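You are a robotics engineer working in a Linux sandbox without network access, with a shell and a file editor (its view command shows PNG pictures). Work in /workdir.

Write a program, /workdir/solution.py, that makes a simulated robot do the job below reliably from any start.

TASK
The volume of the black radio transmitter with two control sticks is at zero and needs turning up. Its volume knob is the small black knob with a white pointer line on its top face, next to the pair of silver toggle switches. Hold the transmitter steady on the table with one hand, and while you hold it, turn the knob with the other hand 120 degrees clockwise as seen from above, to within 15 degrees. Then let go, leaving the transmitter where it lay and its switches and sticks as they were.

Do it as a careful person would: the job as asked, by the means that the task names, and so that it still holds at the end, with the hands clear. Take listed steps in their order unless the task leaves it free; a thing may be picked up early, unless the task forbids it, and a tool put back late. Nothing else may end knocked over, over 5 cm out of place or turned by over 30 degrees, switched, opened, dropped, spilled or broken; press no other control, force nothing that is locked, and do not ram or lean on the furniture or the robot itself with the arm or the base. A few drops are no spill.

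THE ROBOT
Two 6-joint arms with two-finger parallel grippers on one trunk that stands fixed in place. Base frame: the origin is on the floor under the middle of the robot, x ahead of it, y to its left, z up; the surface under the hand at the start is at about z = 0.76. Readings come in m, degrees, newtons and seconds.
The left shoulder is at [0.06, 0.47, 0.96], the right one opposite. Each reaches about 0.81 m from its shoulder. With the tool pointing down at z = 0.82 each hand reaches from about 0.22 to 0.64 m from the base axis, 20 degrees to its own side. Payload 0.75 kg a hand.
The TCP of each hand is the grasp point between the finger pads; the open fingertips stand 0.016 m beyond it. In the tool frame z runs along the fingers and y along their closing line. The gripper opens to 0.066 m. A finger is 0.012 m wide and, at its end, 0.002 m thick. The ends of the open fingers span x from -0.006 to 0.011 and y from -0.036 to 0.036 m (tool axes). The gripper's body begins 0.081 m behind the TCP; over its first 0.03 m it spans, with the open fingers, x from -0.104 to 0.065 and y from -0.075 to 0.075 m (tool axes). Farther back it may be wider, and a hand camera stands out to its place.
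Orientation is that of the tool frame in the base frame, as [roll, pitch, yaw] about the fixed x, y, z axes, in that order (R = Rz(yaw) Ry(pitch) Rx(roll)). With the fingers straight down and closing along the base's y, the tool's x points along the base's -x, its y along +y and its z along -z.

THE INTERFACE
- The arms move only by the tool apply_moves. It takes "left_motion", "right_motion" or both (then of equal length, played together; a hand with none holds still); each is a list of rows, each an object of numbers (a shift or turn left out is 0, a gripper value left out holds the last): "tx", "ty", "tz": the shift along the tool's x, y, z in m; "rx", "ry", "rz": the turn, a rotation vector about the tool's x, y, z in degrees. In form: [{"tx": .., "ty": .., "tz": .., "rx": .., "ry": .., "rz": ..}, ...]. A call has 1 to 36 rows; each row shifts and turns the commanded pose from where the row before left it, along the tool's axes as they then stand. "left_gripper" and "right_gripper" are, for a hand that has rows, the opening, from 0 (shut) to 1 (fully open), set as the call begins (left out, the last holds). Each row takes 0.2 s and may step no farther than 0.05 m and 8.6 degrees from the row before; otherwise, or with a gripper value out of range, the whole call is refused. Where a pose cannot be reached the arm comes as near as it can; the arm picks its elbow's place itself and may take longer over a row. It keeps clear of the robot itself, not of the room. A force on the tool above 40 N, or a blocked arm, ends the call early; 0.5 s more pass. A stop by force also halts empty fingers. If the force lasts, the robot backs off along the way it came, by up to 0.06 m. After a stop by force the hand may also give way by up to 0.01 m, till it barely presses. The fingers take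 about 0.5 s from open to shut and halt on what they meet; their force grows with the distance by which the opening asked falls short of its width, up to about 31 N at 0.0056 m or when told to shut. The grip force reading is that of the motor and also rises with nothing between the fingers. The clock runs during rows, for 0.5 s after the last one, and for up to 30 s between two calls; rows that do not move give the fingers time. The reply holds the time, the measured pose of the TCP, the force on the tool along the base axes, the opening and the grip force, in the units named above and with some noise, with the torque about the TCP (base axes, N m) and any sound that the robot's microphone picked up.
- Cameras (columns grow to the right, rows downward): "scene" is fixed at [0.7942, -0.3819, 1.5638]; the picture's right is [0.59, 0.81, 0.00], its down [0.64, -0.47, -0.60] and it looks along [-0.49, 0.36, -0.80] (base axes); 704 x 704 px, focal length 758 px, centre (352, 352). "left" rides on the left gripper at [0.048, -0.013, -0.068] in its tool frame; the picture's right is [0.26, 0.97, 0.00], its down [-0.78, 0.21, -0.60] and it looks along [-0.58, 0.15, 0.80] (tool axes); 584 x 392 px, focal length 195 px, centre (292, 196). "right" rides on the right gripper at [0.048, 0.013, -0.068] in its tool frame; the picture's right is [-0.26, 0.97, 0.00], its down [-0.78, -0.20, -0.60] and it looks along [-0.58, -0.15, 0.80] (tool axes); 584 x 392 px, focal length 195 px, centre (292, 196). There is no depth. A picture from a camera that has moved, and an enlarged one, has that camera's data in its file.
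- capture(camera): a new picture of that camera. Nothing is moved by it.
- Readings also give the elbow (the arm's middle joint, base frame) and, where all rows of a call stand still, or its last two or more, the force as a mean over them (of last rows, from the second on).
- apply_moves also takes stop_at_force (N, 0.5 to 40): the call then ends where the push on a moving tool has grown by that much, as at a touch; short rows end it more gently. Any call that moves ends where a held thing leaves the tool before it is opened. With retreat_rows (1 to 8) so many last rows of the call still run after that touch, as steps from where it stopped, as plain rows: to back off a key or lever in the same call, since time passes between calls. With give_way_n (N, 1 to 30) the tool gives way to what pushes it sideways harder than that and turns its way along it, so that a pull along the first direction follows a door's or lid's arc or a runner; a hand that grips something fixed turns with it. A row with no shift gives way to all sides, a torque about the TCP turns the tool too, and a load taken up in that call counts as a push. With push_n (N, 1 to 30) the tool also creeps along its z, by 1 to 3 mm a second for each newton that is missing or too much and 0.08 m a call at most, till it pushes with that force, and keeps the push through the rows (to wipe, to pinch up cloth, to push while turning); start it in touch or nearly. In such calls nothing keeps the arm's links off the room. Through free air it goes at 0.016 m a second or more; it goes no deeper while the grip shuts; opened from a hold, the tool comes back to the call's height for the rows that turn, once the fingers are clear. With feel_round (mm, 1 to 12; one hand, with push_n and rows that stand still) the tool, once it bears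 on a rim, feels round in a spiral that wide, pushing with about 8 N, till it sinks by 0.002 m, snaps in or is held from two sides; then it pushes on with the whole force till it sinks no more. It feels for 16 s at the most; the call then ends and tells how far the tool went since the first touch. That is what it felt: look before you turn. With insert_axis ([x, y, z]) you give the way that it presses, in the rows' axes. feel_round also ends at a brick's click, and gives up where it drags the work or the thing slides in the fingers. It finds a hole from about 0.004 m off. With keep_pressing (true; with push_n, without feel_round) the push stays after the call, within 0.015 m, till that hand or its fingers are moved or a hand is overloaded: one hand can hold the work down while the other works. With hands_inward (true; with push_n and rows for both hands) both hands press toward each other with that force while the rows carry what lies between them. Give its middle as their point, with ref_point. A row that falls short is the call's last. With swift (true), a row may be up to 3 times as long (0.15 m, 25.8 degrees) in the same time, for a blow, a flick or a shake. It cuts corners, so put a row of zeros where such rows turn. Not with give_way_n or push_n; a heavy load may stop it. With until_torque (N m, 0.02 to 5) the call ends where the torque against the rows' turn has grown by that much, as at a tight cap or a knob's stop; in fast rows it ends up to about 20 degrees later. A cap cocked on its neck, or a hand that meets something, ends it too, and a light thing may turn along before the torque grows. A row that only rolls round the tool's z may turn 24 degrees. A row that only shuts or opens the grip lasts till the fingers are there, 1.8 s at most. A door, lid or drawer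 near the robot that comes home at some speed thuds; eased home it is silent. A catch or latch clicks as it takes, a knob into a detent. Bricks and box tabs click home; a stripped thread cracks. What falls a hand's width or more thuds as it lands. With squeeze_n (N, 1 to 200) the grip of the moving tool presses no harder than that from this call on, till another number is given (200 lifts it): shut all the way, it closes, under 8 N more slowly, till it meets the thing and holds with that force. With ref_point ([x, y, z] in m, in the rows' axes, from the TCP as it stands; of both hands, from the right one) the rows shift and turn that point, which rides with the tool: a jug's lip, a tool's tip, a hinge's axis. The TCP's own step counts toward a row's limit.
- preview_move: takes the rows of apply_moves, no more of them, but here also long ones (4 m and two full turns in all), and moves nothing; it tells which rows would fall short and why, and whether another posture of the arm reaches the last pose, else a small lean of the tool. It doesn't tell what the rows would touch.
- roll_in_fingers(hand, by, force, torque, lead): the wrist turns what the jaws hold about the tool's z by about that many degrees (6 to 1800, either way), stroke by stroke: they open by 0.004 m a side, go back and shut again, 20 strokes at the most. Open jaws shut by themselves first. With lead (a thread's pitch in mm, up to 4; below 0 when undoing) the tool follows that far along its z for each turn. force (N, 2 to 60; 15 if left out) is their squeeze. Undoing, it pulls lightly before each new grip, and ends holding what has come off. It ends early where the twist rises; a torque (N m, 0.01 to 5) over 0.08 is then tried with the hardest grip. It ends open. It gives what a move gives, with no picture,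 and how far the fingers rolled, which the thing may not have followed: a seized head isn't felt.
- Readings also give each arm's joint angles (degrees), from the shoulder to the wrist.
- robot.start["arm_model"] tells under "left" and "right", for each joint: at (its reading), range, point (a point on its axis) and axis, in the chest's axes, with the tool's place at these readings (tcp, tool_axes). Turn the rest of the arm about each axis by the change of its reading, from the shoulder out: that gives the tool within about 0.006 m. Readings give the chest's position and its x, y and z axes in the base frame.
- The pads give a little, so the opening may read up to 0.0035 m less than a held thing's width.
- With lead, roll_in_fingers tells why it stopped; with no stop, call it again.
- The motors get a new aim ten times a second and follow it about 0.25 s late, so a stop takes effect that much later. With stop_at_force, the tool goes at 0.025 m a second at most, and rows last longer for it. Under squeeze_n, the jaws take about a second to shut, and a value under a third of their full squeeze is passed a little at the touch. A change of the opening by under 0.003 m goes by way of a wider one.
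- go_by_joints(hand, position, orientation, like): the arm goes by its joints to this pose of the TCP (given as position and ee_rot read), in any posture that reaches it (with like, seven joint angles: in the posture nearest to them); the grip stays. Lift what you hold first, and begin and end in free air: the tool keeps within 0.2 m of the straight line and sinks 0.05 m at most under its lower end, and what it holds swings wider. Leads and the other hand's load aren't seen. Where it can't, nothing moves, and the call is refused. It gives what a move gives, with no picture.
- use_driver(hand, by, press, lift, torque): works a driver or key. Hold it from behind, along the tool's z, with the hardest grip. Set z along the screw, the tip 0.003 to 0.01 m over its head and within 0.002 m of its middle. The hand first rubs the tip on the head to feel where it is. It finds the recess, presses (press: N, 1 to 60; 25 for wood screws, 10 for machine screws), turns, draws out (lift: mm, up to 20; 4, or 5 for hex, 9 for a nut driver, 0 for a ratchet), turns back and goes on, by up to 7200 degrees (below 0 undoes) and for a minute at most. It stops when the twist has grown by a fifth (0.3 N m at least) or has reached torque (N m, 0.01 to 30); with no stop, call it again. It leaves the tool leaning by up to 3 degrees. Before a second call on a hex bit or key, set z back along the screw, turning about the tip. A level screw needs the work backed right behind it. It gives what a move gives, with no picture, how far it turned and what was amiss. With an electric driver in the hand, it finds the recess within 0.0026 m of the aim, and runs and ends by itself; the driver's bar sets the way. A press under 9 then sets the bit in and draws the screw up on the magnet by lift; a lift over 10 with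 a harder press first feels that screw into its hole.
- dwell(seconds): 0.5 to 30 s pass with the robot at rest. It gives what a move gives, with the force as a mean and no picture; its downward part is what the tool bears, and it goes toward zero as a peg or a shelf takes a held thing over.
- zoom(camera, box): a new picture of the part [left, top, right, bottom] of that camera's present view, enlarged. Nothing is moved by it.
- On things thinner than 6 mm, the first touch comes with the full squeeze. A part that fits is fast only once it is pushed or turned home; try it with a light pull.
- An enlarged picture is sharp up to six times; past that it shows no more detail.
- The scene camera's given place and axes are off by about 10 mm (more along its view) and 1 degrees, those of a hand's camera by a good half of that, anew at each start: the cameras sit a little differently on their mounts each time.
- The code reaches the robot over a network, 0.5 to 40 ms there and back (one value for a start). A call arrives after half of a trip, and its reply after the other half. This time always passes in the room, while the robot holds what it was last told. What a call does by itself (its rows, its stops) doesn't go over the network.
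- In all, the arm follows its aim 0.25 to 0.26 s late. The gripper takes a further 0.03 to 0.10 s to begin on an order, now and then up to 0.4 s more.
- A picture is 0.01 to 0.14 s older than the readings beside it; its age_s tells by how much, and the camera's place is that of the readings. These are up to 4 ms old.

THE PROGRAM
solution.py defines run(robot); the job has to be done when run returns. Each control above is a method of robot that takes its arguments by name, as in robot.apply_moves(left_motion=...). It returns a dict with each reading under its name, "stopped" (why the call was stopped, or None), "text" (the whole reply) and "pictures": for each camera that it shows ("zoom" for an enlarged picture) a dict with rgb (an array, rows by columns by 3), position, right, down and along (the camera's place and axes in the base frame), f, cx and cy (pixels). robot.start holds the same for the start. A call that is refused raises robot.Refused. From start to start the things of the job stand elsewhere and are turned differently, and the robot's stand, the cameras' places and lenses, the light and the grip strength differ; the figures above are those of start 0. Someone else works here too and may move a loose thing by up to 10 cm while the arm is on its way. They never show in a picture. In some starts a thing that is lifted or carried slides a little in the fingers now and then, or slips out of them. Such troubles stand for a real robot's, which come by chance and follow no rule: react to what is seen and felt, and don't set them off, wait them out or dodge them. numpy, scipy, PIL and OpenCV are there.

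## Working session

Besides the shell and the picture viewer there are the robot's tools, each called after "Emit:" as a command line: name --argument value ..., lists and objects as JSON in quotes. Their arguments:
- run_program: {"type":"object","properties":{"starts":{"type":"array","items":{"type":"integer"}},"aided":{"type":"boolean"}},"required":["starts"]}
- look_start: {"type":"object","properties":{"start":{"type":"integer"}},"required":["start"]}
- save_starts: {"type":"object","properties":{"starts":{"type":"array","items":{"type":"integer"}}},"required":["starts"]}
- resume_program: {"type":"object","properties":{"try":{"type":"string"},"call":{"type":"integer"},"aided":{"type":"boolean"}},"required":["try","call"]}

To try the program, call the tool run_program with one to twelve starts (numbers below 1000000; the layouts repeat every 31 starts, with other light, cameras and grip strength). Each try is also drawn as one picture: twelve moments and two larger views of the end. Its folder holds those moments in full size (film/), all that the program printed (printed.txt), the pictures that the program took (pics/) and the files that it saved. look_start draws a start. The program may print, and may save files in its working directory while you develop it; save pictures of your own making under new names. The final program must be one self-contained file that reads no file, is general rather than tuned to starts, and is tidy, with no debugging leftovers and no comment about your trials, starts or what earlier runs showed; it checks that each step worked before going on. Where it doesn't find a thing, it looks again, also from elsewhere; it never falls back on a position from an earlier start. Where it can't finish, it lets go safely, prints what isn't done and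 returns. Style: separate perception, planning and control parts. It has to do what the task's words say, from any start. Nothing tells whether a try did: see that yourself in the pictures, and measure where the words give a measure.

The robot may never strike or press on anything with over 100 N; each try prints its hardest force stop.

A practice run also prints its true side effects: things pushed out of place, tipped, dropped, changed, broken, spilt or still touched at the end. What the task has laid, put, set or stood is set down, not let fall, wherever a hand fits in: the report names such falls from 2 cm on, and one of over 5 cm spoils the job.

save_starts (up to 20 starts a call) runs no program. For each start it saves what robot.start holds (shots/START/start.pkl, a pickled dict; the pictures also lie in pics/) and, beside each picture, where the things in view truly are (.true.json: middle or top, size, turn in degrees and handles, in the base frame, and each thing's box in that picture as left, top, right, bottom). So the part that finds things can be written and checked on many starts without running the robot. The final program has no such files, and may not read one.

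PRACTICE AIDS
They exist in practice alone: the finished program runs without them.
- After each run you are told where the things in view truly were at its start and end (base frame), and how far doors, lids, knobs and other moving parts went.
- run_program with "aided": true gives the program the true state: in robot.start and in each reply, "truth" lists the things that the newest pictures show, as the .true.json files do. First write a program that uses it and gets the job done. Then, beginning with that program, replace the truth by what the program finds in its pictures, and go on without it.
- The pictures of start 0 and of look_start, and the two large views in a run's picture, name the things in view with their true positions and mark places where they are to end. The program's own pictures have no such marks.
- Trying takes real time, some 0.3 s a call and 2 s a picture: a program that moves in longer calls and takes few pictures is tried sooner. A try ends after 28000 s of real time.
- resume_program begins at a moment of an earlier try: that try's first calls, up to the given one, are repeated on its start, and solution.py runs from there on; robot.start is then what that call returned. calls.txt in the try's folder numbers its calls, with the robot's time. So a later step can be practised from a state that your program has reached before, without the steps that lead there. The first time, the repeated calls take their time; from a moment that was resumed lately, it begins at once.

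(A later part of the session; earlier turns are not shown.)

Emit:
run_program --starts '[7002,7010,7003,7030,7033,7046,7048,7005,7023,7006]'

```text
start 7002: the program ran to its end; ended at 140 s after 91 calls; force stops 0; side effects: none; picture: runs/044_start7002/film.png
truly, at the start (base frame, m): radio transmitter middle [0.586, -0.028, 0.786], turned 92.0 degrees; transmitter volume knob middle [0.511, -0.075, 0.815], turned to 0.0 degrees (shut 0.0, open 240.0); transmitter arm switch middle [0.504, -0.09, 0.82], turned to -22.0 degrees (shut -22.0, open 22.0); transmitter backlight switch middle [0.514, 0.028, 0.82], turned to -22.0 degrees (shut -22.0, open 22.0); transmitter mode switch middle [0.521, -0.095, 0.82], turned to -22.0 degrees (shut -22.0, open 22.0); pitch stick middle [0.559, 0.031, 0.83], turned to 0.0 degrees (shut 0.0, open 25.0); roll gimbal middle [0.559, 0.031, 0.811], turned to -0.0 degrees (shut 0.0, open 25.0); throttle stick middle [0.572, -0.087, 0.828], turned to -25.0 degrees (shut -25.0, open 25.0); yaw gimbal middle [0.563, -0.087, 0.811], turned to 0.0 degrees (shut 0.0, open 25.0); transmitter power button middle [0.609, -0.008, 0.816], slid to -0.0 (shut 0.0, open 0.001); transmitter bind button middle [0.609, -0.022, 0.816], slid to -0.0 (shut 0.0, open 0.001); transmitter calibrate button middle [0.611, -0.049, 0.816], slid to -0.0 (shut 0.0, open 0.001); transmitter beeper button middle [0.61, -0.036, 0.816], slid to -0.0 (shut 0.0, open 0.001)
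truly, at the end (base frame, m): radio transmitter middle [0.581, -0.023, 0.786], turned 97.0 degrees; transmitter volume knob middle [0.511, -0.076, 0.815], turned to 121.2 degrees (shut 0.0, open 240.0); front right motor middle [0.737, 0.277, 0.97], turned to -0.0 degrees (shut 0.0, open 360.0); transmitter mode switch middle [0.522, -0.096, 0.82], turned to -22.0 degrees (shut -22.0, open 22.0); transmitter arm switch middle [0.505, -0.092, 0.82], turned to -22.0 degrees (shut -22.0, open 22.0); pitch stick middle [0.549, 0.034, 0.83], turned to -0.0 degrees (shut 0.0, open 25.0); throttle stick middle [0.573, -0.083, 0.828], turned to -25.0 degrees (shut -25.0, open 25.0); yaw gimbal middle [0.564, -0.084, 0.811], turned to -0.0 degrees (shut 0.0, open 25.0); transmitter backlight switch middle [0.504, 0.026, 0.82], turned to -22.0 degrees (shut -22.0, open 22.0); roll gimbal middle [0.549, 0.034, 0.811], turned to 0.0 degrees (shut 0.0, open 25.0); transmitter calibrate button middle [0.607, -0.042, 0.816], slid to -0.0 (shut 0.0, open 0.001); transmitter power button middle [0.602, -0.001, 0.816], slid to -0.0 (shut 0.0, open 0.001); transmitter beeper button middle [0.606, -0.029, 0.816], slid to -0.0 (shut 0.0, open 0.001); transmitter bind button middle [0.604, -0.015, 0.816], slid to -0.0 (shut 0.0, open 0.001); camera power button middle [0.731, 0.473, 0.906], slid to -0.0 (shut 0.0, open 0.001); second goggles side strap middle [0.647, 0.461, 0.777]
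truly, parts that move: transmitter volume knob turns from 0 (shut) to 240 (open) degrees: 0 at the start, 0 to 123.7 on the way, 121.2 at the end; transmitter arm switch turns from -22 (shut) to 22 (open) degrees: -22 at the start, -22 to -22 on the way, -22 at the end; transmitter backlight switch turns from -22 (shut) to 22 (open) degrees: -22 at the start, -22 to -22 on the way, -22 at the end; transmitter mode switch turns from -22 (shut) to 22 (open) degrees: -22 at the start, -22 to -22 on the way, -22 at the end; pitch stick turns from 0 (shut) to 25 (open) degrees: 0 at the start, 0 to 0 on the way, -0 at the end; roll gimbal turns from 0 (shut) to 25 (open) degrees: -0 at the start, -0 to -0 on the way, 0 at the end; throttle stick turns from -25 (shut) to 25 (open) degrees: -25 at the start, -25 to -25 on the way, -25 at the end; yaw gimbal turns from 0 (shut) to 25 (open) degrees: 0 at the start, 0 to 0 on the way, -0 at the end
Done: the knob is turned 120 degrees clockwise and the hands are clear.

start 7010: the program ran to its end; ended at 128 s after 79 calls; force stops 0; side effects: none; picture: runs/044_start7010/film.png
truly, at the start (base frame, m): radio transmitter middle [0.482, 0.009, 0.786], turned 60.0 degrees; transmitter volume knob middle [0.393, 0.008, 0.815], turned to 0.0 degrees (shut 0.0, open 240.0); transmitter mode switch middle [0.39, -0.014, 0.82], turned to -22.0 degrees (shut -22.0, open 22.0); transmitter backlight switch middle [0.449, 0.094, 0.82], turned to -22.0 degrees (shut -22.0, open 22.0); throttle stick middle [0.439, -0.034, 0.828], turned to -25.0 degrees (shut -25.0, open 25.0); transmitter arm switch middle [0.379, 0.0, 0.82], turned to -22.0 degrees (shut -22.0, open 22.0); yaw gimbal middle [0.431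, -0.03, 0.811], turned to 0.0 degrees (shut 0.0, open 25.0); pitch stick middle [0.489, 0.074, 0.83], turned to 0.0 degrees (shut 0.0, open 25.0); roll gimbal middle [0.489, 0.074, 0.811], turned to -0.0 degrees (shut 0.0, open 25.0); transmitter calibrate button middle [0.491, -0.022, 0.816], slid to -0.0 (shut 0.0, open 0.001); transmitter beeper button middle [0.498, -0.01, 0.816], slid to -0.0 (shut 0.0, open 0.001); transmitter bind button middle [0.504, 0.002, 0.816], slid to -0.0 (shut 0.0, open 0.001); transmitter power button middle [0.511, 0.014, 0.816], slid to -0.0 (shut 0.0, open 0.001)
truly, at the end (base frame, m): radio transmitter middle [0.482, 0.008, 0.786], turned 60.0 degrees; transmitter volume knob middle [0.393, 0.007, 0.815], turned to 119.2 degrees (shut 0.0, open 240.0); transmitter backlight switch middle [0.449, 0.093, 0.82], turned to -22.0 degrees (shut -22.0, open 22.0); pitch stick middle [0.489, 0.073, 0.83], turned to -0.0 degrees (shut 0.0, open 25.0); roll gimbal middle [0.489, 0.073, 0.811], turned to -0.0 degrees (shut 0.0, open 25.0); throttle stick middle [0.439, -0.035, 0.828], turned to -25.0 degrees (shut -25.0, open 25.0); yaw gimbal middle [0.431, -0.03, 0.811], turned to -0.0 degrees (shut 0.0, open 25.0); transmitter calibrate button middle [0.491, -0.023, 0.816], slid to -0.0 (shut 0.0, open 0.001); transmitter mode switch middle [0.39, -0.015, 0.82], turned to -22.0 degrees (shut -22.0, open 22.0); transmitter beeper button middle [0.498, -0.011, 0.816], slid to -0.0 (shut 0.0, open 0.001); transmitter power button middle [0.511, 0.013, 0.816], slid to -0.0 (shut 0.0, open 0.001); blue battery plug middle [0.588, -0.384, 0.764], turned -6.0 degrees; transmitter bind button middle [0.504, 0.001, 0.816], slid to -0.0 (shut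 0.0, open 0.001); transmitter arm switch middle [0.379, -0.001, 0.82], turned to -22.0 degrees (shut -22.0, open 22.0); blue flight battery middle [0.625, -0.44, 0.777], turned -96.0 degrees; blue battery minus lead middle [0.588, -0.483, 0.764]
truly, parts that move: transmitter volume knob turns from 0 (shut) to 240 (open) degrees: 0 at the start, 0 to 119.2 on the way, 119.2 at the end; transmitter mode switch turns from -22 (shut) to 22 (open) degrees: -22 at the start, -22 to -22 on the way, -22 at the end; transmitter backlight switch turns from -22 (shut) to 22 (open) degrees: -22 at the start, -22 to -22 on the way, -22 at the end; throttle stick turns from -25 (shut) to 25 (open) degrees: -25 at the start, -25 to -25 on the way, -25 at the end; transmitter arm switch turns from -22 (shut) to 22 (open) degrees: -22 at the start, -22 to -22 on the way, -22 at the end; yaw gimbal turns from 0 (shut) to 25 (open) degrees: 0 at the start, 0 to 0 on the way, -0 at the end; pitch stick turns from 0 (shut) to 25 (open) degrees: 0 at the start, 0 to 0 on the way, -0 at the end; roll gimbal turns from 0 (shut) to 25 (open) degrees: -0 at the start, -0 to -0 on the way, -0 at the end
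Done: the knob is turned 118 degrees clockwise and the hands are clear.

start 7003: the program ran to its end; ended at 124 s after 74 calls; force stops 0; side effects: none; picture: runs/044_start7003/film.png
truly, at the start (base frame, m): radio transmitter middle [0.409, -0.015, 0.786], turned 22.0 degrees; transmitter volume knob middle [0.339, 0.04, 0.815], turned to 0.0 degrees (shut 0.0, open 240.0); transmitter arm switch middle [0.323, 0.042, 0.82], turned to -22.0 degrees (shut -22.0, open 22.0); transmitter mode switch middle [0.323, 0.024, 0.82], turned to -22.0 degrees (shut -22.0, open 22.0); transmitter backlight switch middle [0.437, 0.072, 0.82], turned to -22.0 degrees (shut -22.0, open 22.0); throttle stick middle [0.348, -0.022, 0.828], turned to -25.0 degrees (shut -25.0, open 25.0); pitch stick middle [0.455, 0.031, 0.83], turned to 0.0 degrees (shut 0.0, open 25.0); yaw gimbal middle [0.345, -0.013, 0.811], turned to 0.0 degrees (shut 0.0, open 25.0); roll gimbal middle [0.455, 0.031, 0.811], turned to -0.0 degrees (shut 0.0, open 25.0); transmitter calibrate button middle [0.397, -0.045, 0.816], slid to -0.0 (shut 0.0, open 0.001); transmitter beeper button middle [0.409, -0.04, 0.816], slid to -0.0 (shut 0.0, open 0.001); transmitter bind button middle [0.422, -0.035, 0.816], slid to -0.0 (shut 0.0, open 0.001); transmitter power button middle [0.435, -0.029, 0.816], slid to -0.0 (shut 0.0, open 0.001); front right motor middle [0.737, 0.177, 0.97], turned to -0.0 degrees (shut 0.0, open 360.0)
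truly, at the end (base frame, m): radio transmitter middle [0.408, -0.014, 0.786], turned 22.0 degrees; transmitter volume knob middle [0.339, 0.04, 0.815], turned to 119.2 degrees (shut 0.0, open 240.0); transmitter backlight switch middle [0.436, 0.073, 0.82], turned to -22.0 degrees (shut -22.0, open 22.0); transmitter arm switch middle [0.322, 0.042, 0.82], turned to -22.0 degrees (shut -22.0, open 22.0); transmitter mode switch middle [0.322, 0.025, 0.82], turned to -22.0 degrees (shut -22.0, open 22.0); pitch stick middle [0.454, 0.032, 0.83], turned to -0.0 degrees (shut 0.0, open 25.0); transmitter calibrate button middle [0.396, -0.044, 0.816], slid to -0.0 (shut 0.0, open 0.001); transmitter beeper button middle [0.409, -0.039, 0.816], slid to -0.0 (shut 0.0, open 0.001); throttle stick middle [0.348, -0.021, 0.828], turned to -25.0 degrees (shut -25.0, open 25.0); roll gimbal middle [0.454, 0.032, 0.811], turned to -0.0 degrees (shut 0.0, open 25.0); transmitter bind button middle [0.422, -0.034, 0.816], slid to -0.0 (shut 0.0, open 0.001); transmitter power button middle [0.435, -0.029, 0.816], slid to -0.0 (shut 0.0, open 0.001); yaw gimbal middle [0.345, -0.013, 0.811], turned to -0.0 degrees (shut 0.0, open 25.0); front right motor middle [0.737, 0.177, 0.97], turned to -0.0 degrees (shut 0.0, open 360.0); second goggles side strap middle [0.647, 0.361, 0.777]; goggles head pad middle [0.603, 0.44, 0.763], turned -80.0 degrees
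truly, parts that move: transmitter volume knob turns from 0 (shut) to 240 (open) degrees: 0 at the start, 0 to 119.2 on the way, 119.2 at the end; transmitter arm switch turns from -22 (shut) to 22 (open) degrees: -22 at the start, -22 to -22 on the way, -22 at the end; transmitter mode switch turns from -22 (shut) to 22 (open) degrees: -22 at the start, -22 to -22 on the way, -22 at the end; transmitter backlight switch turns from -22 (shut) to 22 (open) degrees: -22 at the start, -22 to -22 on the way, -22 at the end; throttle stick turns from -25 (shut) to 25 (open) degrees: -25 at the start, -25 to -25 on the way, -25 at the end; pitch stick turns from 0 (shut) to 25 (open) degrees: 0 at the start, 0 to 0 on the way, -0 at the end; yaw gimbal turns from 0 (shut) to 25 (open) degrees: 0 at the start, 0 to 0 on the way, -0 at the end; roll gimbal turns from 0 (shut) to 25 (open) degrees: -0 at the start, -0 to -0 on the way, -0 at the end
Done: the knob is turned 119 degrees clockwise and the hands are clear.

start 7030: the program ran to its end; ended at 123 s after 79 calls; force stops 0; side effects: none; picture: runs/044_start7030/film.png
truly, at the start (base frame, m): radio transmitter middle [0.571, -0.027, 0.786], turned 19.0 degrees; transmitter volume knob middle [0.505, 0.031, 0.815], turned to 0.0 degrees (shut 0.0, open 240.0); throttle stick middle [0.511, -0.031, 0.828], turned to -25.0 degrees (shut -25.0, open 25.0); transmitter mode switch middle [0.488, 0.016, 0.82], turned to -22.0 degrees (shut -22.0, open 22.0); yaw gimbal middle [0.508, -0.022, 0.811], turned to 0.0 degrees (shut 0.0, open 25.0); transmitter arm switch middle [0.489, 0.033, 0.82], turned to -22.0 degrees (shut -22.0, open 22.0); transmitter calibrate button middle [0.558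, -0.057, 0.816], slid to -0.0 (shut 0.0, open 0.001); transmitter beeper button middle [0.571, -0.052, 0.816], slid to -0.0 (shut 0.0, open 0.001); transmitter bind button middle [0.584, -0.048, 0.816], slid to -0.0 (shut 0.0, open 0.001); transmitter power button middle [0.597, -0.043, 0.816], slid to -0.0 (shut 0.0, open 0.001); transmitter backlight switch middle [0.604, 0.058, 0.82], turned to -22.0 degrees (shut -22.0, open 22.0); pitch stick middle [0.62, 0.016, 0.83], turned to 0.0 degrees (shut 0.0, open 25.0); roll gimbal middle [0.62, 0.016, 0.811], turned to -0.0 degrees (shut 0.0, open 25.0)
truly, at the end (base frame, m): radio transmitter middle [0.569, -0.026, 0.786], turned 20.0 degrees; transmitter volume knob middle [0.502, 0.031, 0.815], turned to 123.4 degrees (shut 0.0, open 240.0); transmitter arm switch middle [0.486, 0.034, 0.82], turned to -22.0 degrees (shut -22.0, open 22.0); transmitter backlight switch middle [0.601, 0.06, 0.82], turned to -22.0 degrees (shut -22.0, open 22.0); transmitter mode switch middle [0.485, 0.016, 0.82], turned to -22.0 degrees (shut -22.0, open 22.0); pitch stick middle [0.618, 0.018, 0.83], turned to -0.0 degrees (shut 0.0, open 25.0); roll gimbal middle [0.618, 0.018, 0.811], turned to -0.0 degrees (shut 0.0, open 25.0); throttle stick middle [0.509, -0.031, 0.828], turned to -25.0 degrees (shut -25.0, open 25.0); blue battery plug middle [0.538, -0.434, 0.764], turned -6.0 degrees; yaw gimbal middle [0.506, -0.022, 0.811], turned to -0.0 degrees (shut 0.0, open 25.0); transmitter calibrate button middle [0.556, -0.056, 0.816], slid to -0.0 (shut 0.0, open 0.001); transmitter beeper button middle [0.569, -0.051, 0.816], slid to -0.0 (shut 0.0, open 0.001); blue flight battery middle [0.575, -0.49, 0.777], turned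 -96.0 degrees; transmitter power button middle [0.595, -0.042, 0.816], slid to -0.0 (shut 0.0, open 0.001); transmitter bind button middle [0.582, -0.046, 0.816], slid to -0.0 (shut 0.0, open 0.001); green battery plug middle [0.635, -0.452, 0.764], turned 2.0 degrees
truly, parts that move: transmitter volume knob turns from 0 (shut) to 240 (open) degrees: 0 at the start, 0 to 123.4 on the way, 123.4 at the end; throttle stick turns from -25 (shut) to 25 (open) degrees: -25 at the start, -25 to -25 on the way, -25 at the end; transmitter mode switch turns from -22 (shut) to 22 (open) degrees: -22 at the start, -22 to -22 on the way, -22 at the end; yaw gimbal turns from 0 (shut) to 25 (open) degrees: 0 at the start, 0 to 0 on the way, -0 at the end; transmitter arm switch turns from -22 (shut) to 22 (open) degrees: -22 at the start, -22 to -22 on the way, -22 at the end; transmitter calibrate button slides from 0 (shut) to 1 (open) mm: -0 at the start, -0 to -0 on the way, -0 at the end; transmitter beeper button slides from 0 (shut) to 1 (open) mm: -0 at the start, -0 to -0 on the way, -0 at the end; transmitter bind button slides from 0 (shut) to 1 (open) mm: -0 at the start, -0 to -0 on the way, -0 at the end
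Done: the knob is turned 123 degrees clockwise and the hands are clear.

start 7033: the program ran to its end; ended at 120 s after 76 calls; force stops 0; side effects: none; picture: runs/044_start7033/film.png
truly, at the start (base frame, m): radio transmitter middle [0.586, -0.028, 0.786], turned 92.0 degrees; transmitter volume knob middle [0.511, -0.075, 0.815], turned to 0.0 degrees (shut 0.0, open 240.0); transmitter backlight switch middle [0.514, 0.028, 0.82], turned to -22.0 degrees (shut -22.0, open 22.0); transmitter arm switch middle [0.504, -0.09, 0.82], turned to -22.0 degrees (shut -22.0, open 22.0); transmitter mode switch middle [0.521, -0.095, 0.82], turned to -22.0 degrees (shut -22.0, open 22.0); pitch stick middle [0.559, 0.031, 0.83], turned to 0.0 degrees (shut 0.0, open 25.0); roll gimbal middle [0.559, 0.031, 0.811], turned to -0.0 degrees (shut 0.0, open 25.0); throttle stick middle [0.572, -0.087, 0.828], turned to -25.0 degrees (shut -25.0, open 25.0); yaw gimbal middle [0.563, -0.087, 0.811], turned to 0.0 degrees (shut 0.0, open 25.0); transmitter power button middle [0.609, -0.008, 0.816], slid to -0.0 (shut 0.0, open 0.001); transmitter bind button middle [0.609, -0.022, 0.816], slid to -0.0 (shut 0.0, open 0.001); transmitter beeper button middle [0.61, -0.036, 0.816], slid to -0.0 (shut 0.0, open 0.001); transmitter calibrate button middle [0.611, -0.049, 0.816], slid to -0.0 (shut 0.0, open 0.001)
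truly, at the end (base frame, m): radio transmitter middle [0.585, -0.022, 0.786], turned 98.0 degrees; transmitter volume knob middle [0.514, -0.076, 0.815], turned to 122.9 degrees (shut 0.0, open 240.0); front right motor middle [0.737, 0.277, 0.97], turned to -0.0 degrees (shut 0.0, open 360.0); pitch stick middle [0.551, 0.034, 0.83], turned to -0.0 degrees (shut 0.0, open 25.0); transmitter backlight switch middle [0.507, 0.026, 0.82], turned to -22.0 degrees (shut -22.0, open 22.0); transmitter mode switch middle [0.526, -0.096, 0.82], turned to -22.0 degrees (shut -22.0, open 22.0); roll gimbal middle [0.551, 0.034, 0.811], turned to -0.0 degrees (shut 0.0, open 25.0); transmitter arm switch middle [0.509, -0.091, 0.82], turned to -22.0 degrees (shut -22.0, open 22.0); throttle stick middle [0.577, -0.082, 0.828], turned to -25.0 degrees (shut -25.0, open 25.0); yaw gimbal middle [0.567, -0.083, 0.811], turned to -0.0 degrees (shut 0.0, open 25.0); transmitter power button middle [0.605, 0.0, 0.816], slid to -0.0 (shut 0.0, open 0.001); transmitter bind button middle [0.607, -0.014, 0.816], slid to -0.0 (shut 0.0, open 0.001); transmitter beeper button middle [0.609, -0.027, 0.816], slid to -0.0 (shut 0.0, open 0.001); transmitter calibrate button middle [0.611, -0.041, 0.816], slid to -0.0 (shut 0.0, open 0.001); camera power button middle [0.731, 0.473, 0.906], slid to -0.0 (shut 0.0, open 0.001); blue battery plug middle [0.538, -0.534, 0.764], turned -6.0 degrees
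truly, parts that move: transmitter volume knob turns from 0 (shut) to 240 (open) degrees: 0 at the start, 0 to 122.9 on the way, 122.9 at the end; transmitter backlight switch turns from -22 (shut) to 22 (open) degrees: -22 at the start, -22 to -22 on the way, -22 at the end; transmitter arm switch turns from -22 (shut) to 22 (open) degrees: -22 at the start, -22 to -22 on the way, -22 at the end; transmitter mode switch turns from -22 (shut) to 22 (open) degrees: -22 at the start, -22 to -22 on the way, -22 at the end; pitch stick turns from 0 (shut) to 25 (open) degrees: 0 at the start, 0 to 0 on the way, -0 at the end; roll gimbal turns from 0 (shut) to 25 (open) degrees: -0 at the start, -0 to -0 on the way, -0 at the end; throttle stick turns from -25 (shut) to 25 (open) degrees: -25 at the start, -25 to -25 on the way, -25 at the end; yaw gimbal turns from 0 (shut) to 25 (open) degrees: 0 at the start, 0 to 0 on the way, -0 at the end
Done: the knob is turned 122 degrees clockwise and the hands are clear.

start 7046: the program ran to its end; ended at 130 s after 75 calls; force stops 0; side effects: none; picture: runs/044_start7046/film.png
truly, at the start (base frame, m): radio transmitter middle [0.451, 0.18, 0.786], turned 148.0 degrees; transmitter volume knob middle [0.448, 0.091, 0.815], turned to 0.0 degrees (shut 0.0, open 240.0); pitch stick middle [0.387, 0.19, 0.83], turned to 0.0 degrees (shut 0.0, open 25.0); transmitter arm switch middle [0.456, 0.077, 0.82], turned to -22.0 degrees (shut -22.0, open 22.0); transmitter power button middle [0.448, 0.209, 0.816], slid to -0.0 (shut 0.0, open 0.001); transmitter backlight switch middle [0.364, 0.151, 0.82], turned to -22.0 degrees (shut -22.0, open 22.0); roll gimbal middle [0.387, 0.19, 0.811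], turned to -0.0 degrees (shut 0.0, open 25.0); transmitter bind button middle [0.459, 0.202, 0.816], slid to -0.0 (shut 0.0, open 0.001); transmitter mode switch middle [0.47, 0.087, 0.82], turned to -22.0 degrees (shut -22.0, open 22.0); transmitter beeper button middle [0.471, 0.195, 0.816], slid to -0.0 (shut 0.0, open 0.001); transmitter calibrate button middle [0.483, 0.187, 0.816], slid to -0.0 (shut 0.0, open 0.001); throttle stick middle [0.492, 0.135, 0.828], turned to -25.0 degrees (shut -25.0, open 25.0); yaw gimbal middle [0.487, 0.127, 0.811], turned to 0.0 degrees (shut 0.0, open 25.0)
truly, at the end (base frame, m): radio transmitter middle [0.452, 0.181, 0.786], turned 148.0 degrees; transmitter volume knob middle [0.448, 0.092, 0.815], turned to 117.1 degrees (shut 0.0, open 240.0); transmitter arm switch middle [0.456, 0.078, 0.82], turned to -22.0 degrees (shut -22.0, open 22.0); transmitter mode switch middle [0.471, 0.088, 0.82], turned to -22.0 degrees (shut -22.0, open 22.0); throttle stick middle [0.493, 0.136, 0.828], turned to -25.0 degrees (shut -25.0, open 25.0); transmitter backlight switch middle [0.365, 0.152, 0.82], turned to -22.0 degrees (shut -22.0, open 22.0); yaw gimbal middle [0.488, 0.128, 0.811], turned to 0.0 degrees (shut 0.0, open 25.0); pitch stick middle [0.388, 0.191, 0.83], turned to 0.0 degrees (shut 0.0, open 25.0); roll gimbal middle [0.388, 0.191, 0.811], turned to 0.0 degrees (shut 0.0, open 25.0); transmitter power button middle [0.448, 0.21, 0.816], slid to -0.0 (shut 0.0, open 0.001); transmitter calibrate button middle [0.483, 0.188, 0.816], slid to -0.0 (shut 0.0, open 0.001); transmitter beeper button middle [0.472, 0.196, 0.816], slid to -0.0 (shut 0.0, open 0.001); transmitter bind button middle [0.46, 0.203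, 0.816], slid to -0.0 (shut 0.0, open 0.001); field monitor middle [0.532, 0.806, 0.822], turned -77.0 degrees
truly, parts that move: transmitter volume knob turns from 0 (shut) to 240 (open) degrees: 0 at the start, 0 to 117.1 on the way, 117.1 at the end; pitch stick turns from 0 (shut) to 25 (open) degrees: 0 at the start, 0 to 0 on the way, 0 at the end; transmitter arm switch turns from -22 (shut) to 22 (open) degrees: -22 at the start, -22 to -22 on the way, -22 at the end; transmitter power button slides from 0 (shut) to 1 (open) mm: -0 at the start, -0 to -0 on the way, -0 at the end; transmitter backlight switch turns from -22 (shut) to 22 (open) degrees: -22 at the start, -22 to -22 on the way, -22 at the end; roll gimbal turns from 0 (shut) to 25 (open) degrees: -0 at the start, -0 to -0 on the way, 0 at the end; transmitter bind button slides from 0 (shut) to 1 (open) mm: -0 at the start, -0 to -0 on the way, -0 at the end; transmitter mode switch turns from -22 (shut) to 22 (open) degrees: -22 at the start, -22 to -22 on the way, -22 at the end
Done: the knob is turned 118 degrees clockwise and the hands are clear.

start 7048: the program ran to its end; ended at 116 s after 79 calls; force stops 0; side effects: none; picture: runs/044_start7048/film.png
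truly, at the start (base frame, m): radio transmitter middle [0.445, -0.011, 0.786], turned 124.0 degrees; transmitter volume knob middle [0.406, -0.09, 0.815], turned to 0.0 degrees (shut 0.0, open 240.0); pitch stick middle [0.39, 0.025, 0.83], turned to 0.0 degrees (shut 0.0, open 25.0); transmitter backlight switch middle [0.354, -0.002, 0.82], turned to -22.0 degrees (shut -22.0, open 22.0); roll gimbal middle [0.39, 0.025, 0.811], turned to -0.0 degrees (shut 0.0, open 25.0); transmitter arm switch middle [0.408, -0.106, 0.82], turned to -22.0 degrees (shut -22.0, open 22.0); transmitter mode switch middle [0.425, -0.103, 0.82], turned to -22.0 degrees (shut -22.0, open 22.0); transmitter power button middle [0.453, 0.018, 0.816], slid to -0.0 (shut 0.0, open 0.001); transmitter bind button middle [0.461, 0.007, 0.816], slid to -0.0 (shut 0.0, open 0.001); transmitter beeper button middle [0.469, -0.005, 0.816], slid to -0.0 (shut 0.0, open 0.001); transmitter calibrate button middle [0.476, -0.016, 0.816], slid to -0.0 (shut 0.0, open 0.001); throttle stick middle [0.464, -0.068, 0.828], turned to -25.0 degrees (shut -25.0, open 25.0); yaw gimbal middle [0.456, -0.073, 0.811], turned to 0.0 degrees (shut 0.0, open 25.0); blue battery plug middle [0.538, -0.434, 0.764], turned -6.0 degrees; blue flight battery middle [0.575, -0.49, 0.777], turned -96.0 degrees; green battery plug middle [0.635, -0.452, 0.764], turned 2.0 degrees
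truly, at the end (base frame, m): radio transmitter middle [0.446, -0.01, 0.786], turned 124.0 degrees; transmitter volume knob middle [0.407, -0.09, 0.815], turned to 121.1 degrees (shut 0.0, open 240.0); transmitter arm switch middle [0.409, -0.106, 0.82], turned to -22.0 degrees (shut -22.0, open 22.0); transmitter mode switch middle [0.426, -0.103, 0.82], turned to -22.0 degrees (shut -22.0, open 22.0); pitch stick middle [0.391, 0.025, 0.83], turned to 0.0 degrees (shut 0.0, open 25.0); throttle stick middle [0.465, -0.068, 0.828], turned to -25.0 degrees (shut -25.0, open 25.0); roll gimbal middle [0.391, 0.025, 0.811], turned to 0.0 degrees (shut 0.0, open 25.0); yaw gimbal middle [0.458, -0.073, 0.811], turned to 0.0 degrees (shut 0.0, open 25.0); transmitter power button middle [0.454, 0.018, 0.816], slid to -0.0 (shut 0.0, open 0.001); transmitter backlight switch middle [0.355, -0.002, 0.82], turned to -22.0 degrees (shut -22.0, open 22.0); transmitter bind button middle [0.462, 0.007, 0.816], slid to -0.0 (shut 0.0, open 0.001); transmitter beeper button middle [0.47, -0.004, 0.816], slid to -0.0 (shut 0.0, open 0.001); transmitter calibrate button middle [0.478, -0.016, 0.816], slid to -0.0 (shut 0.0, open 0.001); blue battery plug middle [0.538, -0.434, 0.764], turned -6.0 degrees; front right motor middle [0.737, 0.377, 0.97], turned to -0.0 degrees (shut 0.0, open 360.0); blue flight battery middle [0.575, -0.49, 0.777], turned -96.0 degrees
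truly, parts that move: transmitter volume knob turns from 0 (shut) to 240 (open) degrees: 0 at the start, 0 to 121.1 on the way, 121.1 at the end; pitch stick turns from 0 (shut) to 25 (open) degrees: 0 at the start, 0 to 0 on the way, 0 at the end; transmitter backlight switch turns from -22 (shut) to 22 (open) degrees: -22 at the start, -22 to -22 on the way, -22 at the end; roll gimbal turns from 0 (shut) to 25 (open) degrees: -0 at the start, -0 to -0 on the way, 0 at the end; transmitter arm switch turns from -22 (shut) to 22 (open) degrees: -22 at the start, -22 to -22 on the way, -22 at the end; transmitter mode switch turns from -22 (shut) to 22 (open) degrees: -22 at the start, -22 to -22 on the way, -22 at the end; transmitter power button slides from 0 (shut) to 1 (open) mm: -0 at the start, -0 to -0 on the way, -0 at the end; transmitter bind button slides from 0 (shut) to 1 (open) mm: -0 at the start, -0 to -0 on the way, -0 at the end
Done: the knob is turned 120 degrees clockwise and the hands are clear.

start 7005: the program ran to its end; ended at 119 s after 74 calls; force stops 0; side effects: none; picture: runs/044_start7005/film.png
truly, at the start (base frame, m): radio transmitter middle [0.503, 0.0, 0.786], turned 63.0 degrees; transmitter volume knob middle [0.415, -0.005, 0.815], turned to 0.0 degrees (shut 0.0, open 240.0); transmitter arm switch middle [0.402, -0.015, 0.82], turned to -22.0 degrees (shut -22.0, open 22.0); transmitter mode switch middle [0.413, -0.028, 0.82], turned to -22.0 degrees (shut -22.0, open 22.0); transmitter backlight switch middle [0.466, 0.083, 0.82], turned to -22.0 degrees (shut -22.0, open 22.0); throttle stick middle [0.463, -0.045, 0.828], turned to -25.0 degrees (shut -25.0, open 25.0); pitch stick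 middle [0.507, 0.065, 0.83], turned to 0.0 degrees (shut 0.0, open 25.0); yaw gimbal middle [0.455, -0.041, 0.811], turned to 0.0 degrees (shut 0.0, open 25.0); roll gimbal middle [0.507, 0.065, 0.811], turned to -0.0 degrees (shut 0.0, open 25.0); transmitter beeper button middle [0.52, -0.018, 0.816], slid to -0.0 (shut 0.0, open 0.001); transmitter calibrate button middle [0.514, -0.031, 0.816], slid to -0.0 (shut 0.0, open 0.001); transmitter bind button middle [0.526, -0.006, 0.816], slid to -0.0 (shut 0.0, open 0.001); transmitter power button middle [0.533, 0.006, 0.816], slid to -0.0 (shut 0.0, open 0.001)
truly, at the end (base frame, m): radio transmitter middle [0.502, -0.001, 0.786], turned 62.0 degrees; transmitter volume knob middle [0.414, -0.005, 0.815], turned to 121.5 degrees (shut 0.0, open 240.0); transmitter backlight switch middle [0.467, 0.083, 0.82], turned to -22.0 degrees (shut -22.0, open 22.0); pitch stick middle [0.508, 0.064, 0.83], turned to 0.0 degrees (shut 0.0, open 25.0); front right motor middle [0.737, 0.177, 0.97], turned to -0.0 degrees (shut 0.0, open 360.0); throttle stick middle [0.461, -0.045, 0.828], turned to -25.0 degrees (shut -25.0, open 25.0); roll gimbal middle [0.508, 0.064, 0.811], turned to -0.0 degrees (shut 0.0, open 25.0); yaw gimbal middle [0.453, -0.041, 0.811], turned to 0.0 degrees (shut 0.0, open 25.0); transmitter calibrate button middle [0.513, -0.032, 0.816], slid to -0.0 (shut 0.0, open 0.001); transmitter mode switch middle [0.412, -0.027, 0.82], turned to -22.0 degrees (shut -22.0, open 22.0); transmitter beeper button middle [0.519, -0.02, 0.816], slid to -0.0 (shut 0.0, open 0.001); camera power button middle [0.731, 0.373, 0.906], slid to -0.0 (shut 0.0, open 0.001); transmitter arm switch middle [0.4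, -0.014, 0.82], turned to -22.0 degrees (shut -22.0, open 22.0); transmitter bind button middle [0.525, -0.007, 0.816], slid to -0.0 (shut 0.0, open 0.001); transmitter power button middle [0.532, 0.005, 0.816], slid to -0.0 (shut 0.0, open 0.001); second goggles side strap middle [0.648, 0.361, 0.777]
truly, parts that move: transmitter volume knob turns from 0 (shut) to 240 (open) degrees: 0 at the start, 0 to 121.5 on the way, 121.5 at the end; transmitter arm switch turns from -22 (shut) to 22 (open) degrees: -22 at the start, -22 to -22 on the way, -22 at the end; transmitter mode switch turns from -22 (shut) to 22 (open) degrees: -22 at the start, -22 to -22 on the way, -22 at the end; transmitter backlight switch turns from -22 (shut) to 22 (open) degrees: -22 at the start, -22 to -22 on the way, -22 at the end; throttle stick turns from -25 (shut) to 25 (open) degrees: -25 at the start, -25 to -25 on the way, -25 at the end; pitch stick turns from 0 (shut) to 25 (open) degrees: 0 at the start, 0 to 0 on the way, 0 at the end; yaw gimbal turns from 0 (shut) to 25 (open) degrees: 0 at the start, 0 to 0 on the way, 0 at the end; roll gimbal turns from 0 (shut) to 25 (open) degrees: -0 at the start, -0 to -0 on the way, -0 at the end
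Done: the knob is turned 121 degrees clockwise and the hands are clear.

start 7023: the program ran to its end; ended at 137 s after 84 calls; force stops 0; side effects: none; picture: runs/044_start7023/film.png
truly, at the start (base frame, m): radio transmitter middle [0.453, -0.098, 0.786], turned 37.0 degrees; transmitter volume knob middle [0.372, -0.063, 0.815], turned to 0.0 degrees (shut 0.0, open 240.0); throttle stick middle [0.397, -0.12, 0.828], turned to -25.0 degrees (shut -25.0, open 25.0); yaw gimbal middle [0.391, -0.112, 0.811], turned to 0.0 degrees (shut 0.0, open 25.0); transmitter calibrate button middle [0.449, -0.13, 0.816], slid to -0.0 (shut 0.0, open 0.001); transmitter mode switch middle [0.361, -0.082, 0.82], turned to -22.0 degrees (shut -22.0, open 22.0); transmitter beeper button middle [0.46, -0.122, 0.816], slid to -0.0 (shut 0.0, open 0.001); transmitter arm switch middle [0.356, -0.065, 0.82], turned to -22.0 degrees (shut -22.0, open 22.0); transmitter bind button middle [0.471, -0.114, 0.816], slid to -0.0 (shut 0.0, open 0.001); transmitter power button middle [0.483, -0.105, 0.816], slid to -0.0 (shut 0.0, open 0.001); pitch stick middle [0.487, -0.042, 0.83], turned to 0.0 degrees (shut 0.0, open 25.0); transmitter backlight switch middle [0.458, -0.007, 0.82], turned to -22.0 degrees (shut -22.0, open 22.0); roll gimbal middle [0.487, -0.042, 0.811], turned to -0.0 degrees (shut 0.0, open 25.0)
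truly, at the end (base frame, m): radio transmitter middle [0.452, -0.097, 0.786], turned 37.0 degrees; transmitter volume knob middle [0.37, -0.063, 0.815], turned to 122.8 degrees (shut 0.0, open 240.0); transmitter backlight switch middle [0.456, -0.006, 0.82], turned to -22.0 degrees (shut -22.0, open 22.0); pitch stick middle [0.484, -0.04, 0.83], turned to -0.0 degrees (shut 0.0, open 25.0); throttle stick middle [0.396, -0.119, 0.828], turned to -25.0 degrees (shut -25.0, open 25.0); roll gimbal middle [0.484, -0.04, 0.811], turned to -0.0 degrees (shut 0.0, open 25.0); transmitter calibrate button middle [0.448, -0.129, 0.816], slid to -0.0 (shut 0.0, open 0.001); transmitter arm switch middle [0.354, -0.065, 0.82], turned to -22.0 degrees (shut -22.0, open 22.0); transmitter beeper button middle [0.459, -0.121, 0.816], slid to -0.0 (shut 0.0, open 0.001); yaw gimbal middle [0.39, -0.112, 0.811], turned to -0.0 degrees (shut 0.0, open 25.0); blue battery plug middle [0.538, -0.434, 0.764], turned -6.0 degrees; transmitter bind button middle [0.47, -0.112, 0.816], slid to -0.0 (shut 0.0, open 0.001); transmitter mode switch middle [0.359, -0.082, 0.82], turned to -22.0 degrees (shut -22.0, open 22.0); transmitter power button middle [0.481, -0.104, 0.816], slid to -0.0 (shut 0.0, open 0.001); blue flight battery middle [0.575, -0.49, 0.777], turned -96.0 degrees; blue battery minus lead middle [0.538, -0.533, 0.764]
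truly, parts that move: transmitter volume knob turns from 0 (shut) to 240 (open) degrees: 0 at the start, 0 to 122.8 on the way, 122.8 at the end; throttle stick turns from -25 (shut) to 25 (open) degrees: -25 at the start, -25 to -25 on the way, -25 at the end; yaw gimbal turns from 0 (shut) to 25 (open) degrees: 0 at the start, 0 to 0 on the way, -0 at the end; transmitter calibrate button slides from 0 (shut) to 1 (open) mm: -0 at the start, -0 to -0 on the way, -0 at the end; transmitter mode switch turns from -22 (shut) to 22 (open) degrees: -22 at the start, -22 to -22 on the way, -22 at the end; transmitter beeper button slides from 0 (shut) to 1 (open) mm: -0 at the start, -0 to -0 on the way, -0 at the end; transmitter arm switch turns from -22 (shut) to 22 (open) degrees: -22 at the start, -22 to -22 on the way, -22 at the end; transmitter bind button slides from 0 (shut) to 1 (open) mm: -0 at the start, -0 to -0 on the way, -0 at the end
Done: the knob is turned 123 degrees clockwise and the hands are clear.

start 7006: the program ran to its end; ended at 140 s after 84 calls; force stops 0; side effects: none; picture: runs/044_start7006/film.png
truly, at the start (base frame, m): radio transmitter middle [0.554, -0.038, 0.786], turned 70.0 degrees; transmitter volume knob middle [0.467, -0.052, 0.815], turned to 0.0 degrees (shut 0.0, open 240.0); transmitter arm switch middle [0.455, -0.063, 0.82], turned to -22.0 degrees (shut -22.0, open 22.0); transmitter mode switch middle [0.468, -0.075, 0.82], turned to -22.0 degrees (shut -22.0, open 22.0); transmitter backlight switch middle [0.509, 0.041, 0.82], turned to -22.0 degrees (shut -22.0, open 22.0); throttle stick middle [0.519, -0.087, 0.828], turned to -25.0 degrees (shut -25.0, open 25.0); yaw gimbal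 middle [0.511, -0.084, 0.811], turned to 0.0 degrees (shut 0.0, open 25.0); pitch stick middle [0.551, 0.028, 0.83], turned to 0.0 degrees (shut 0.0, open 25.0); roll gimbal middle [0.551, 0.028, 0.811], turned to -0.0 degrees (shut 0.0, open 25.0); transmitter calibrate button middle [0.569, -0.067, 0.816], slid to -0.0 (shut 0.0, open 0.001); transmitter beeper button middle [0.573, -0.054, 0.816], slid to -0.0 (shut 0.0, open 0.001); transmitter bind button middle [0.578, -0.041, 0.816], slid to -0.0 (shut 0.0, open 0.001); transmitter power button middle [0.583, -0.028, 0.816], slid to -0.0 (shut 0.0, open 0.001); front right motor middle [0.737, 0.277, 0.97], turned to -0.0 degrees (shut 0.0, open 360.0)
truly, at the end (base frame, m): radio transmitter middle [0.554, -0.037, 0.786], turned 71.0 degrees; transmitter volume knob middle [0.467, -0.053, 0.815], turned to 122.4 degrees (shut 0.0, open 240.0); front right motor middle [0.737, 0.277, 0.97], turned to -0.0 degrees (shut 0.0, open 360.0); transmitter backlight switch middle [0.507, 0.041, 0.82], turned to -22.0 degrees (shut -22.0, open 22.0); pitch stick middle [0.55, 0.028, 0.83], turned to -0.0 degrees (shut 0.0, open 25.0); throttle stick middle [0.519, -0.087, 0.828], turned to -25.0 degrees (shut -25.0, open 25.0); roll gimbal middle [0.55, 0.028, 0.811], turned to -0.0 degrees (shut 0.0, open 25.0); transmitter mode switch middle [0.468, -0.076, 0.82], turned to -22.0 degrees (shut -22.0, open 22.0); yaw gimbal middle [0.511, -0.084, 0.811], turned to -0.0 degrees (shut 0.0, open 25.0); transmitter arm switch middle [0.455, -0.064, 0.82], turned to -22.0 degrees (shut -22.0, open 22.0); transmitter calibrate button middle [0.568, -0.066, 0.816], slid to -0.0 (shut 0.0, open 0.001); transmitter beeper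 button middle [0.573, -0.053, 0.816], slid to -0.0 (shut 0.0, open 0.001); transmitter power button middle [0.582, -0.027, 0.816], slid to -0.0 (shut 0.0, open 0.001); transmitter bind button middle [0.578, -0.04, 0.816], slid to -0.0 (shut 0.0, open 0.001); blue battery plug middle [0.538, -0.534, 0.764], turned -6.0 degrees; second goggles side strap middle [0.647, 0.461, 0.777]
truly, parts that move: transmitter volume knob turns from 0 (shut) to 240 (open) degrees: 0 at the start, 0 to 122.4 on the way, 122.4 at the end; transmitter arm switch turns from -22 (shut) to 22 (open) degrees: -22 at the start, -22 to -22 on the way, -22 at the end; transmitter mode switch turns from -22 (shut) to 22 (open) degrees: -22 at the start, -22 to -21.9 on the way, -22 at the end; transmitter backlight switch turns from -22 (shut) to 22 (open) degrees: -22 at the start, -22 to -22 on the way, -22 at the end; throttle stick turns from -25 (shut) to 25 (open) degrees: -25 at the start, -25 to -25 on the way, -25 at the end; yaw gimbal turns from 0 (shut) to 25 (open) degrees: 0 at the start, 0 to 0 on the way, -0 at the end; pitch stick turns from 0 (shut) to 25 (open) degrees: 0 at the start, 0 to 0 on the way, -0 at the end; roll gimbal turns from 0 (shut) to 25 (open) degrees: -0 at the start, -0 to -0 on the way, -0 at the end
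Done: the knob is turned 122 degrees clockwise and the hands are clear.
```

```bash
cd /workdir && cmp solution.py final_v1.py && echo "final in place" && cat t_plan.py && sed -n 60,125p solution.py
```

```text
final in place
from dev import *
import time,sys
exec(''.join(open(f'src/{f}.py').read() for f in('a_head','b_model','f_plan')).replace('DBG(','(lambda *a:0)('))
for i in map(int,sys.argv[1:]):
    s=pickle.load(open(f'shots/{i}/start.pkl','rb')); sites=[Site(Arm(s,h)) for h in('left','right')]
    P=POSES[i%31]; TX=frame(Rz(P[2]),[P[0]*1000,P[1]*1000,811.5]); t=time.time()
    for a in sites: a.face=TX
    post={a.name:a.arm.posture(lookout(a.arm,TX[:3,3])) for a in sites}
    fails=[]
    for rep in range(int(os.environ.get('REPS',1))):
        try: p=plan_job(sites,post,fails)
        except Trouble as e: print(i,e); continue
        a=sites[p.turner=='right']; b=sites[p.turner!='right']; g=p.hold.grip
        room=clearance(a.swept([post[a.name],*p.stroke.route],KNOB_GAP),b.swept(p.hold_route[-1:],p.hold.gap))
        k=p.stroke.grip; fails.append(k if os.environ.get('WHAT')=='stroke' else g)
        print(i,round(P[2]),p.turner[0],'lean',round(lean_of(k)),'ask',round(np.degrees(k[2,1])),'hd',round(heading(k[:3,0])),'elb',round(p.stroke.route[-1][2]),'c',round(p.stroke.cost),'| hold',g[:3,3].round(),'lean',round(lean_of(g)),'w',p.hold.width,'c',round(p.cost-p.stroke.cost),'elb',round(p.hold_route[-1][2]),round(p.hold_route[1][2]),'apart',round(room),'room',round(room_round(placed_balls(g,hand_balls(p.hold.gap)),p.hold)),round(time.time()-t),flush=True)
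    return Rotation.from_matrix(pose[:3, :3]).as_rotvec(degrees=True)


def apply(pose, points):
    return np.asarray(points, float) @ pose[:3, :3].T + pose[:3, 3]


def heading(vector):
    return np.degrees(np.arctan2(vector[1], vector[0]))


def angle_between(a, b):
    return np.degrees(np.arccos(np.clip(unit(a) @ unit(b), -1, 1)))


def grid(*axes):
    return np.array(list(product(*axes)), float)


# --------------------------------------------------------------------------
# Shapes of the transmitter and of the hands
#
# The transmitter's frame lies in the middle of its face, with x to the user's
# right, y from the handles to the switches, and z up.  Solids are arrays of
# balls (x, y, z, radius).
# --------------------------------------------------------------------------

TABLE_HEIGHT = 760.0
FACE_HEIGHT = 51.5                      # above the table
KNOB_TOP = np.array([-44.0, 76.6, 8.6])
NUTS = [(-58.4, 81.05), (-64.9, 64.9), (58.4, 67.0)]
GIMBALS = [(-58.2, 25.3), (60.2, 25.35)]
BUTTONS = [(-22.27 + 13.8 * i, -23.42) for i in range(4)]
SCREEN = (-25.16, 21.9, -11.44, 59.66)
BEZEL = (-27.7, 24.44, -13.98, 62.2)
PLATE = [(-91.5, 46.86), (-72.3, 52.5), (-64.9, 89.9), (-74.0, 86.0), (-85.5, 67.0)]
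FACE = [(-81, 20), (-70, 6), (-27, 8), (-27, -31), (24, -31), (24, 8), (70, 6), (83, 20),
        (82, 40), (72, 78), (42, 80), (36, 68), (-30, 70), (-37, 82), (-68, 82), (-84, 50)]
HANDLE = np.array([(66, -8, -22, 21), (77, -30, -27, 19), (82.5, -40, -29.5, 17), (85.5, -50, -32, 15.5),
                   (87.7, -60, -35, 14.5), (90, -70, -38, 12.5), (91.5, -78, -40, 10)], float)
HANDLES = [HANDLE, HANDLE * (-1, 1, 1, 1)]
# Spots without controls that lie over the transmitter's feet; pressed farther out, it would tip.
BARE_SPOTS = np.array([(20, 61, 4.5), (77, -30, -8), (-77, -30, -8), (85.5, -50, -16.5), (-85.5, -50, -16.5)])

FULL_GAP = 66.0
TIP_Z = 16.0                            # the fingertips, in the tool frame
TIP_FRONT, TIP_REAR, TIP_THICKNESS = 8.3, -1.4, 1.6
FRONT_SLOPE, REAR_SLOPE, OUTER_SLOPE, INNER_SLOPE = 0.203, 0.345, 0.435, 0.092
FINGER_ROOT = np.array([(21, 2, -36), (22, 30, -38), (22, 42, -52), (20, 42, -75), (-30, 0, -85), (-25, 2, -50)])

# Points on edges; seen along its tangent in a picture, an edge is bright on the left.
Edges = namedtuple("Edges", "points tangents")


def joined(parts):
    return Edges(*(np.vstack(column) for column in zip(*parts)))


def path_edges(corners, spacing, margin=0.8):
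    parts = []
    for a, b in zip(corners[:-1], corners[1:]):
        length, tangent = np.linalg.norm(b - a), unit(b - a)
        inset = min(margin, length / 2)
        steps = np.linspace(inset, length - inset, max(1, round(length / spacing)))
        parts.append((a + np.outer(steps, tangent), np.tile(tangent, (len(steps), 1))))
    return joined(parts)
```

```bash
cd /workdir && timeout 550 python t_plan.py $(seq 0 30) 2>&1 | cut -c1-200
```

```text
0 70 r lean 12 ask 6 hd -44 elb 57 c 28 | hold [ 83. -22.   5.] lean 45 w 0.0 c 47 elb 55 65 apart 49 room 10 14
1 -164 l lean 4 ask 1 hd -17 elb 90 c 1 | hold [20. 77. 13.] lean 75 w 0.0 c 72 elb 86 99 apart 27 room 13 26
2 115 r lean 0 ask 0 hd -17 elb 66 c 1 | hold [ 88. -63. -25.] lean 0 w 29.0 c 0 elb 89 86 apart 62 room 11 24
3 39 l lean 0 ask 0 hd -17 elb 64 c 1 | hold [-89. -67. -28.] lean 30 w 29.0 c 8 elb 79 79 apart 59 room 10 10
4 61 l lean 4 ask 4 hd -17 elb 57 c 3 | hold [-88. -63. -25.] lean 0 w 29.0 c 7 elb 50 46 apart 39 room 11 10
5 28 l lean 0 ask 0 hd -17 elb 65 c 1 | hold [-89. -67. -28.] lean 30 w 29.0 c 8 elb 108 110 apart 59 room 10 9
6 80 l lean 20 ask -7 hd -178 elb 45 c 50 | hold [-87. -41. -20.] lean 20 w 34.0 c 24 elb 48 56 apart 33 room 8 14
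7 158 r lean 4 ask 2 hd -17 elb 59 c 2 | hold [ 88. -63. -25.] lean 0 w 29.0 c 0 elb 82 79 apart 58 room 11 7
8 58 l lean 0 ask 0 hd -17 elb 69 c 1 | hold [-89. -57. -25.] lean 31 w 31.0 c 14 elb 50 51 apart 49 room 9 10
9 148 l lean 8 ask -5 hd -25 elb 69 c 8 | hold [23. 76. 11.] lean 75 w 0.0 c 67 elb 78 92 apart 25 room 15 16
10 123 r lean 8 ask 8 hd -17 elb 51 c 14 | hold [ 88. -63. -25.] lean 0 w 29.0 c 3 elb 45 40 apart 69 room 11 7
11 124 r lean 0 ask 0 hd -17 elb 74 c 1 | hold [ 88. -63. -25.] lean 0 w 29.0 c 0 elb 66 63 apart 62 room 11 10
12 99 r lean 0 ask 0 hd -17 elb 69 c 1 | hold [ 88. -63. -25.] lean 0 w 29.0 c 0 elb 58 54 apart 62 room 11 8
13 70 l lean 4 ask 1 hd -17 elb 71 c 1 | hold [-88. -63. -25.] lean 0 w 29.0 c 9 elb 57 53 apart 33 room 11 11
14 152 r lean 8 ask 8 hd -17 elb 45 c 20 | hold [ 88. -63. -25.] lean 0 w 29.0 c 0 elb 84 81 apart 69 room 11 10
15 73 l lean 0 ask 0 hd -17 elb 106 c 1 | hold [-97. -51.  -5.] lean 50 w 0.0 c 47 elb 52 62 apart 59 room 28 8
16 34 l lean 16 ask 11 hd -36 elb 45 c 45 | hold [-88. -54. -23.] lean 14 w 31.0 c 8 elb 57 61 apart 54 room 9 9
17 36 l lean 12 ask 11 hd -32 elb 48 c 30 | hold [-88. -63. -25.] lean 0 w 29.0 c 1 elb 95 93 apart 48 room 11 23
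18 135 r lean 16 ask 10 hd -36 elb 46 c 45 | hold [ 88. -63. -25.] lean 0 w 29.0 c 0 elb 107 105 apart 87 room 11 22
19 57 l lean 8 ask 8 hd -21 elb 48 c 16 | hold [-89. -65. -26.] lean 10 w 29.0 c 2 elb 66 62 apart 51 room 11 8
20 84 l lean 4 ask 0 hd -17 elb 57 c 1 | hold [-88. -54. -23.] lean 14 w 31.0 c 20 elb 52 50 apart 27 room 9 8
21 70 l lean 12 ask 8 hd -10 elb 51 c 23 | hold [-87. -43. -21.] lean 22 w 34.0 c 22 elb 50 57 apart 39 room 7 9
22 125 r lean 16 ask 11 hd -40 elb 46 c 44 | hold [ 85. -42. -20.] lean 10 w 34.0 c 8 elb 55 57 apart 70 room 9 6
23 148 r lean 0 ask 0 hd -17 elb 81 c 1 | hold [ 88. -63. -25.] lean 0 w 29.0 c 0 elb 67 64 apart 62 room 11 4
24 19 l lean 16 ask 14 hd -28 elb 49 c 46 | hold [-88. -63. -25.] lean 0 w 29.0 c 1 elb 50 45 apart 53 room 11 6
25 44 l lean 4 ask 4 hd -17 elb 57 c 3 | hold [-89. -66. -27.] lean 20 w 29.0 c 8 elb 47 44 apart 53 room 10 6
26 68 l lean 0 ask 0 hd -17 elb 103 c 1 | hold [-97. -49.  -5.] lean 50 w 0.0 c 49 elb 53 66 apart 47 room 36 6
27 92 r lean 8 ask 7 hd -17 elb 48 c 25 | hold [ 84. -24.   5.] lean 40 w 0.0 c 44 elb 55 63 apart 51 room 19 8
28 22 l lean 0 ask 0 hd -17 elb 74 c 1 | hold [-89. -67. -28.] lean 30 w 29.0 c 8 elb 108 111 apart 59 room 10 10
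29 134 r lean 4 ask 4 hd -17 elb 58 c 3 | hold [ 88. -63. -25.] lean 0 w 29.0 c 0 elb 84 81 apart 65 room 11 11
30 64 l lean 8 ask 8 hd -13 elb 52 c 13 | hold [-88. -56. -24.] lean 22 w 31.0 c 11 elb 52 51 apart 52 room 9 12
```

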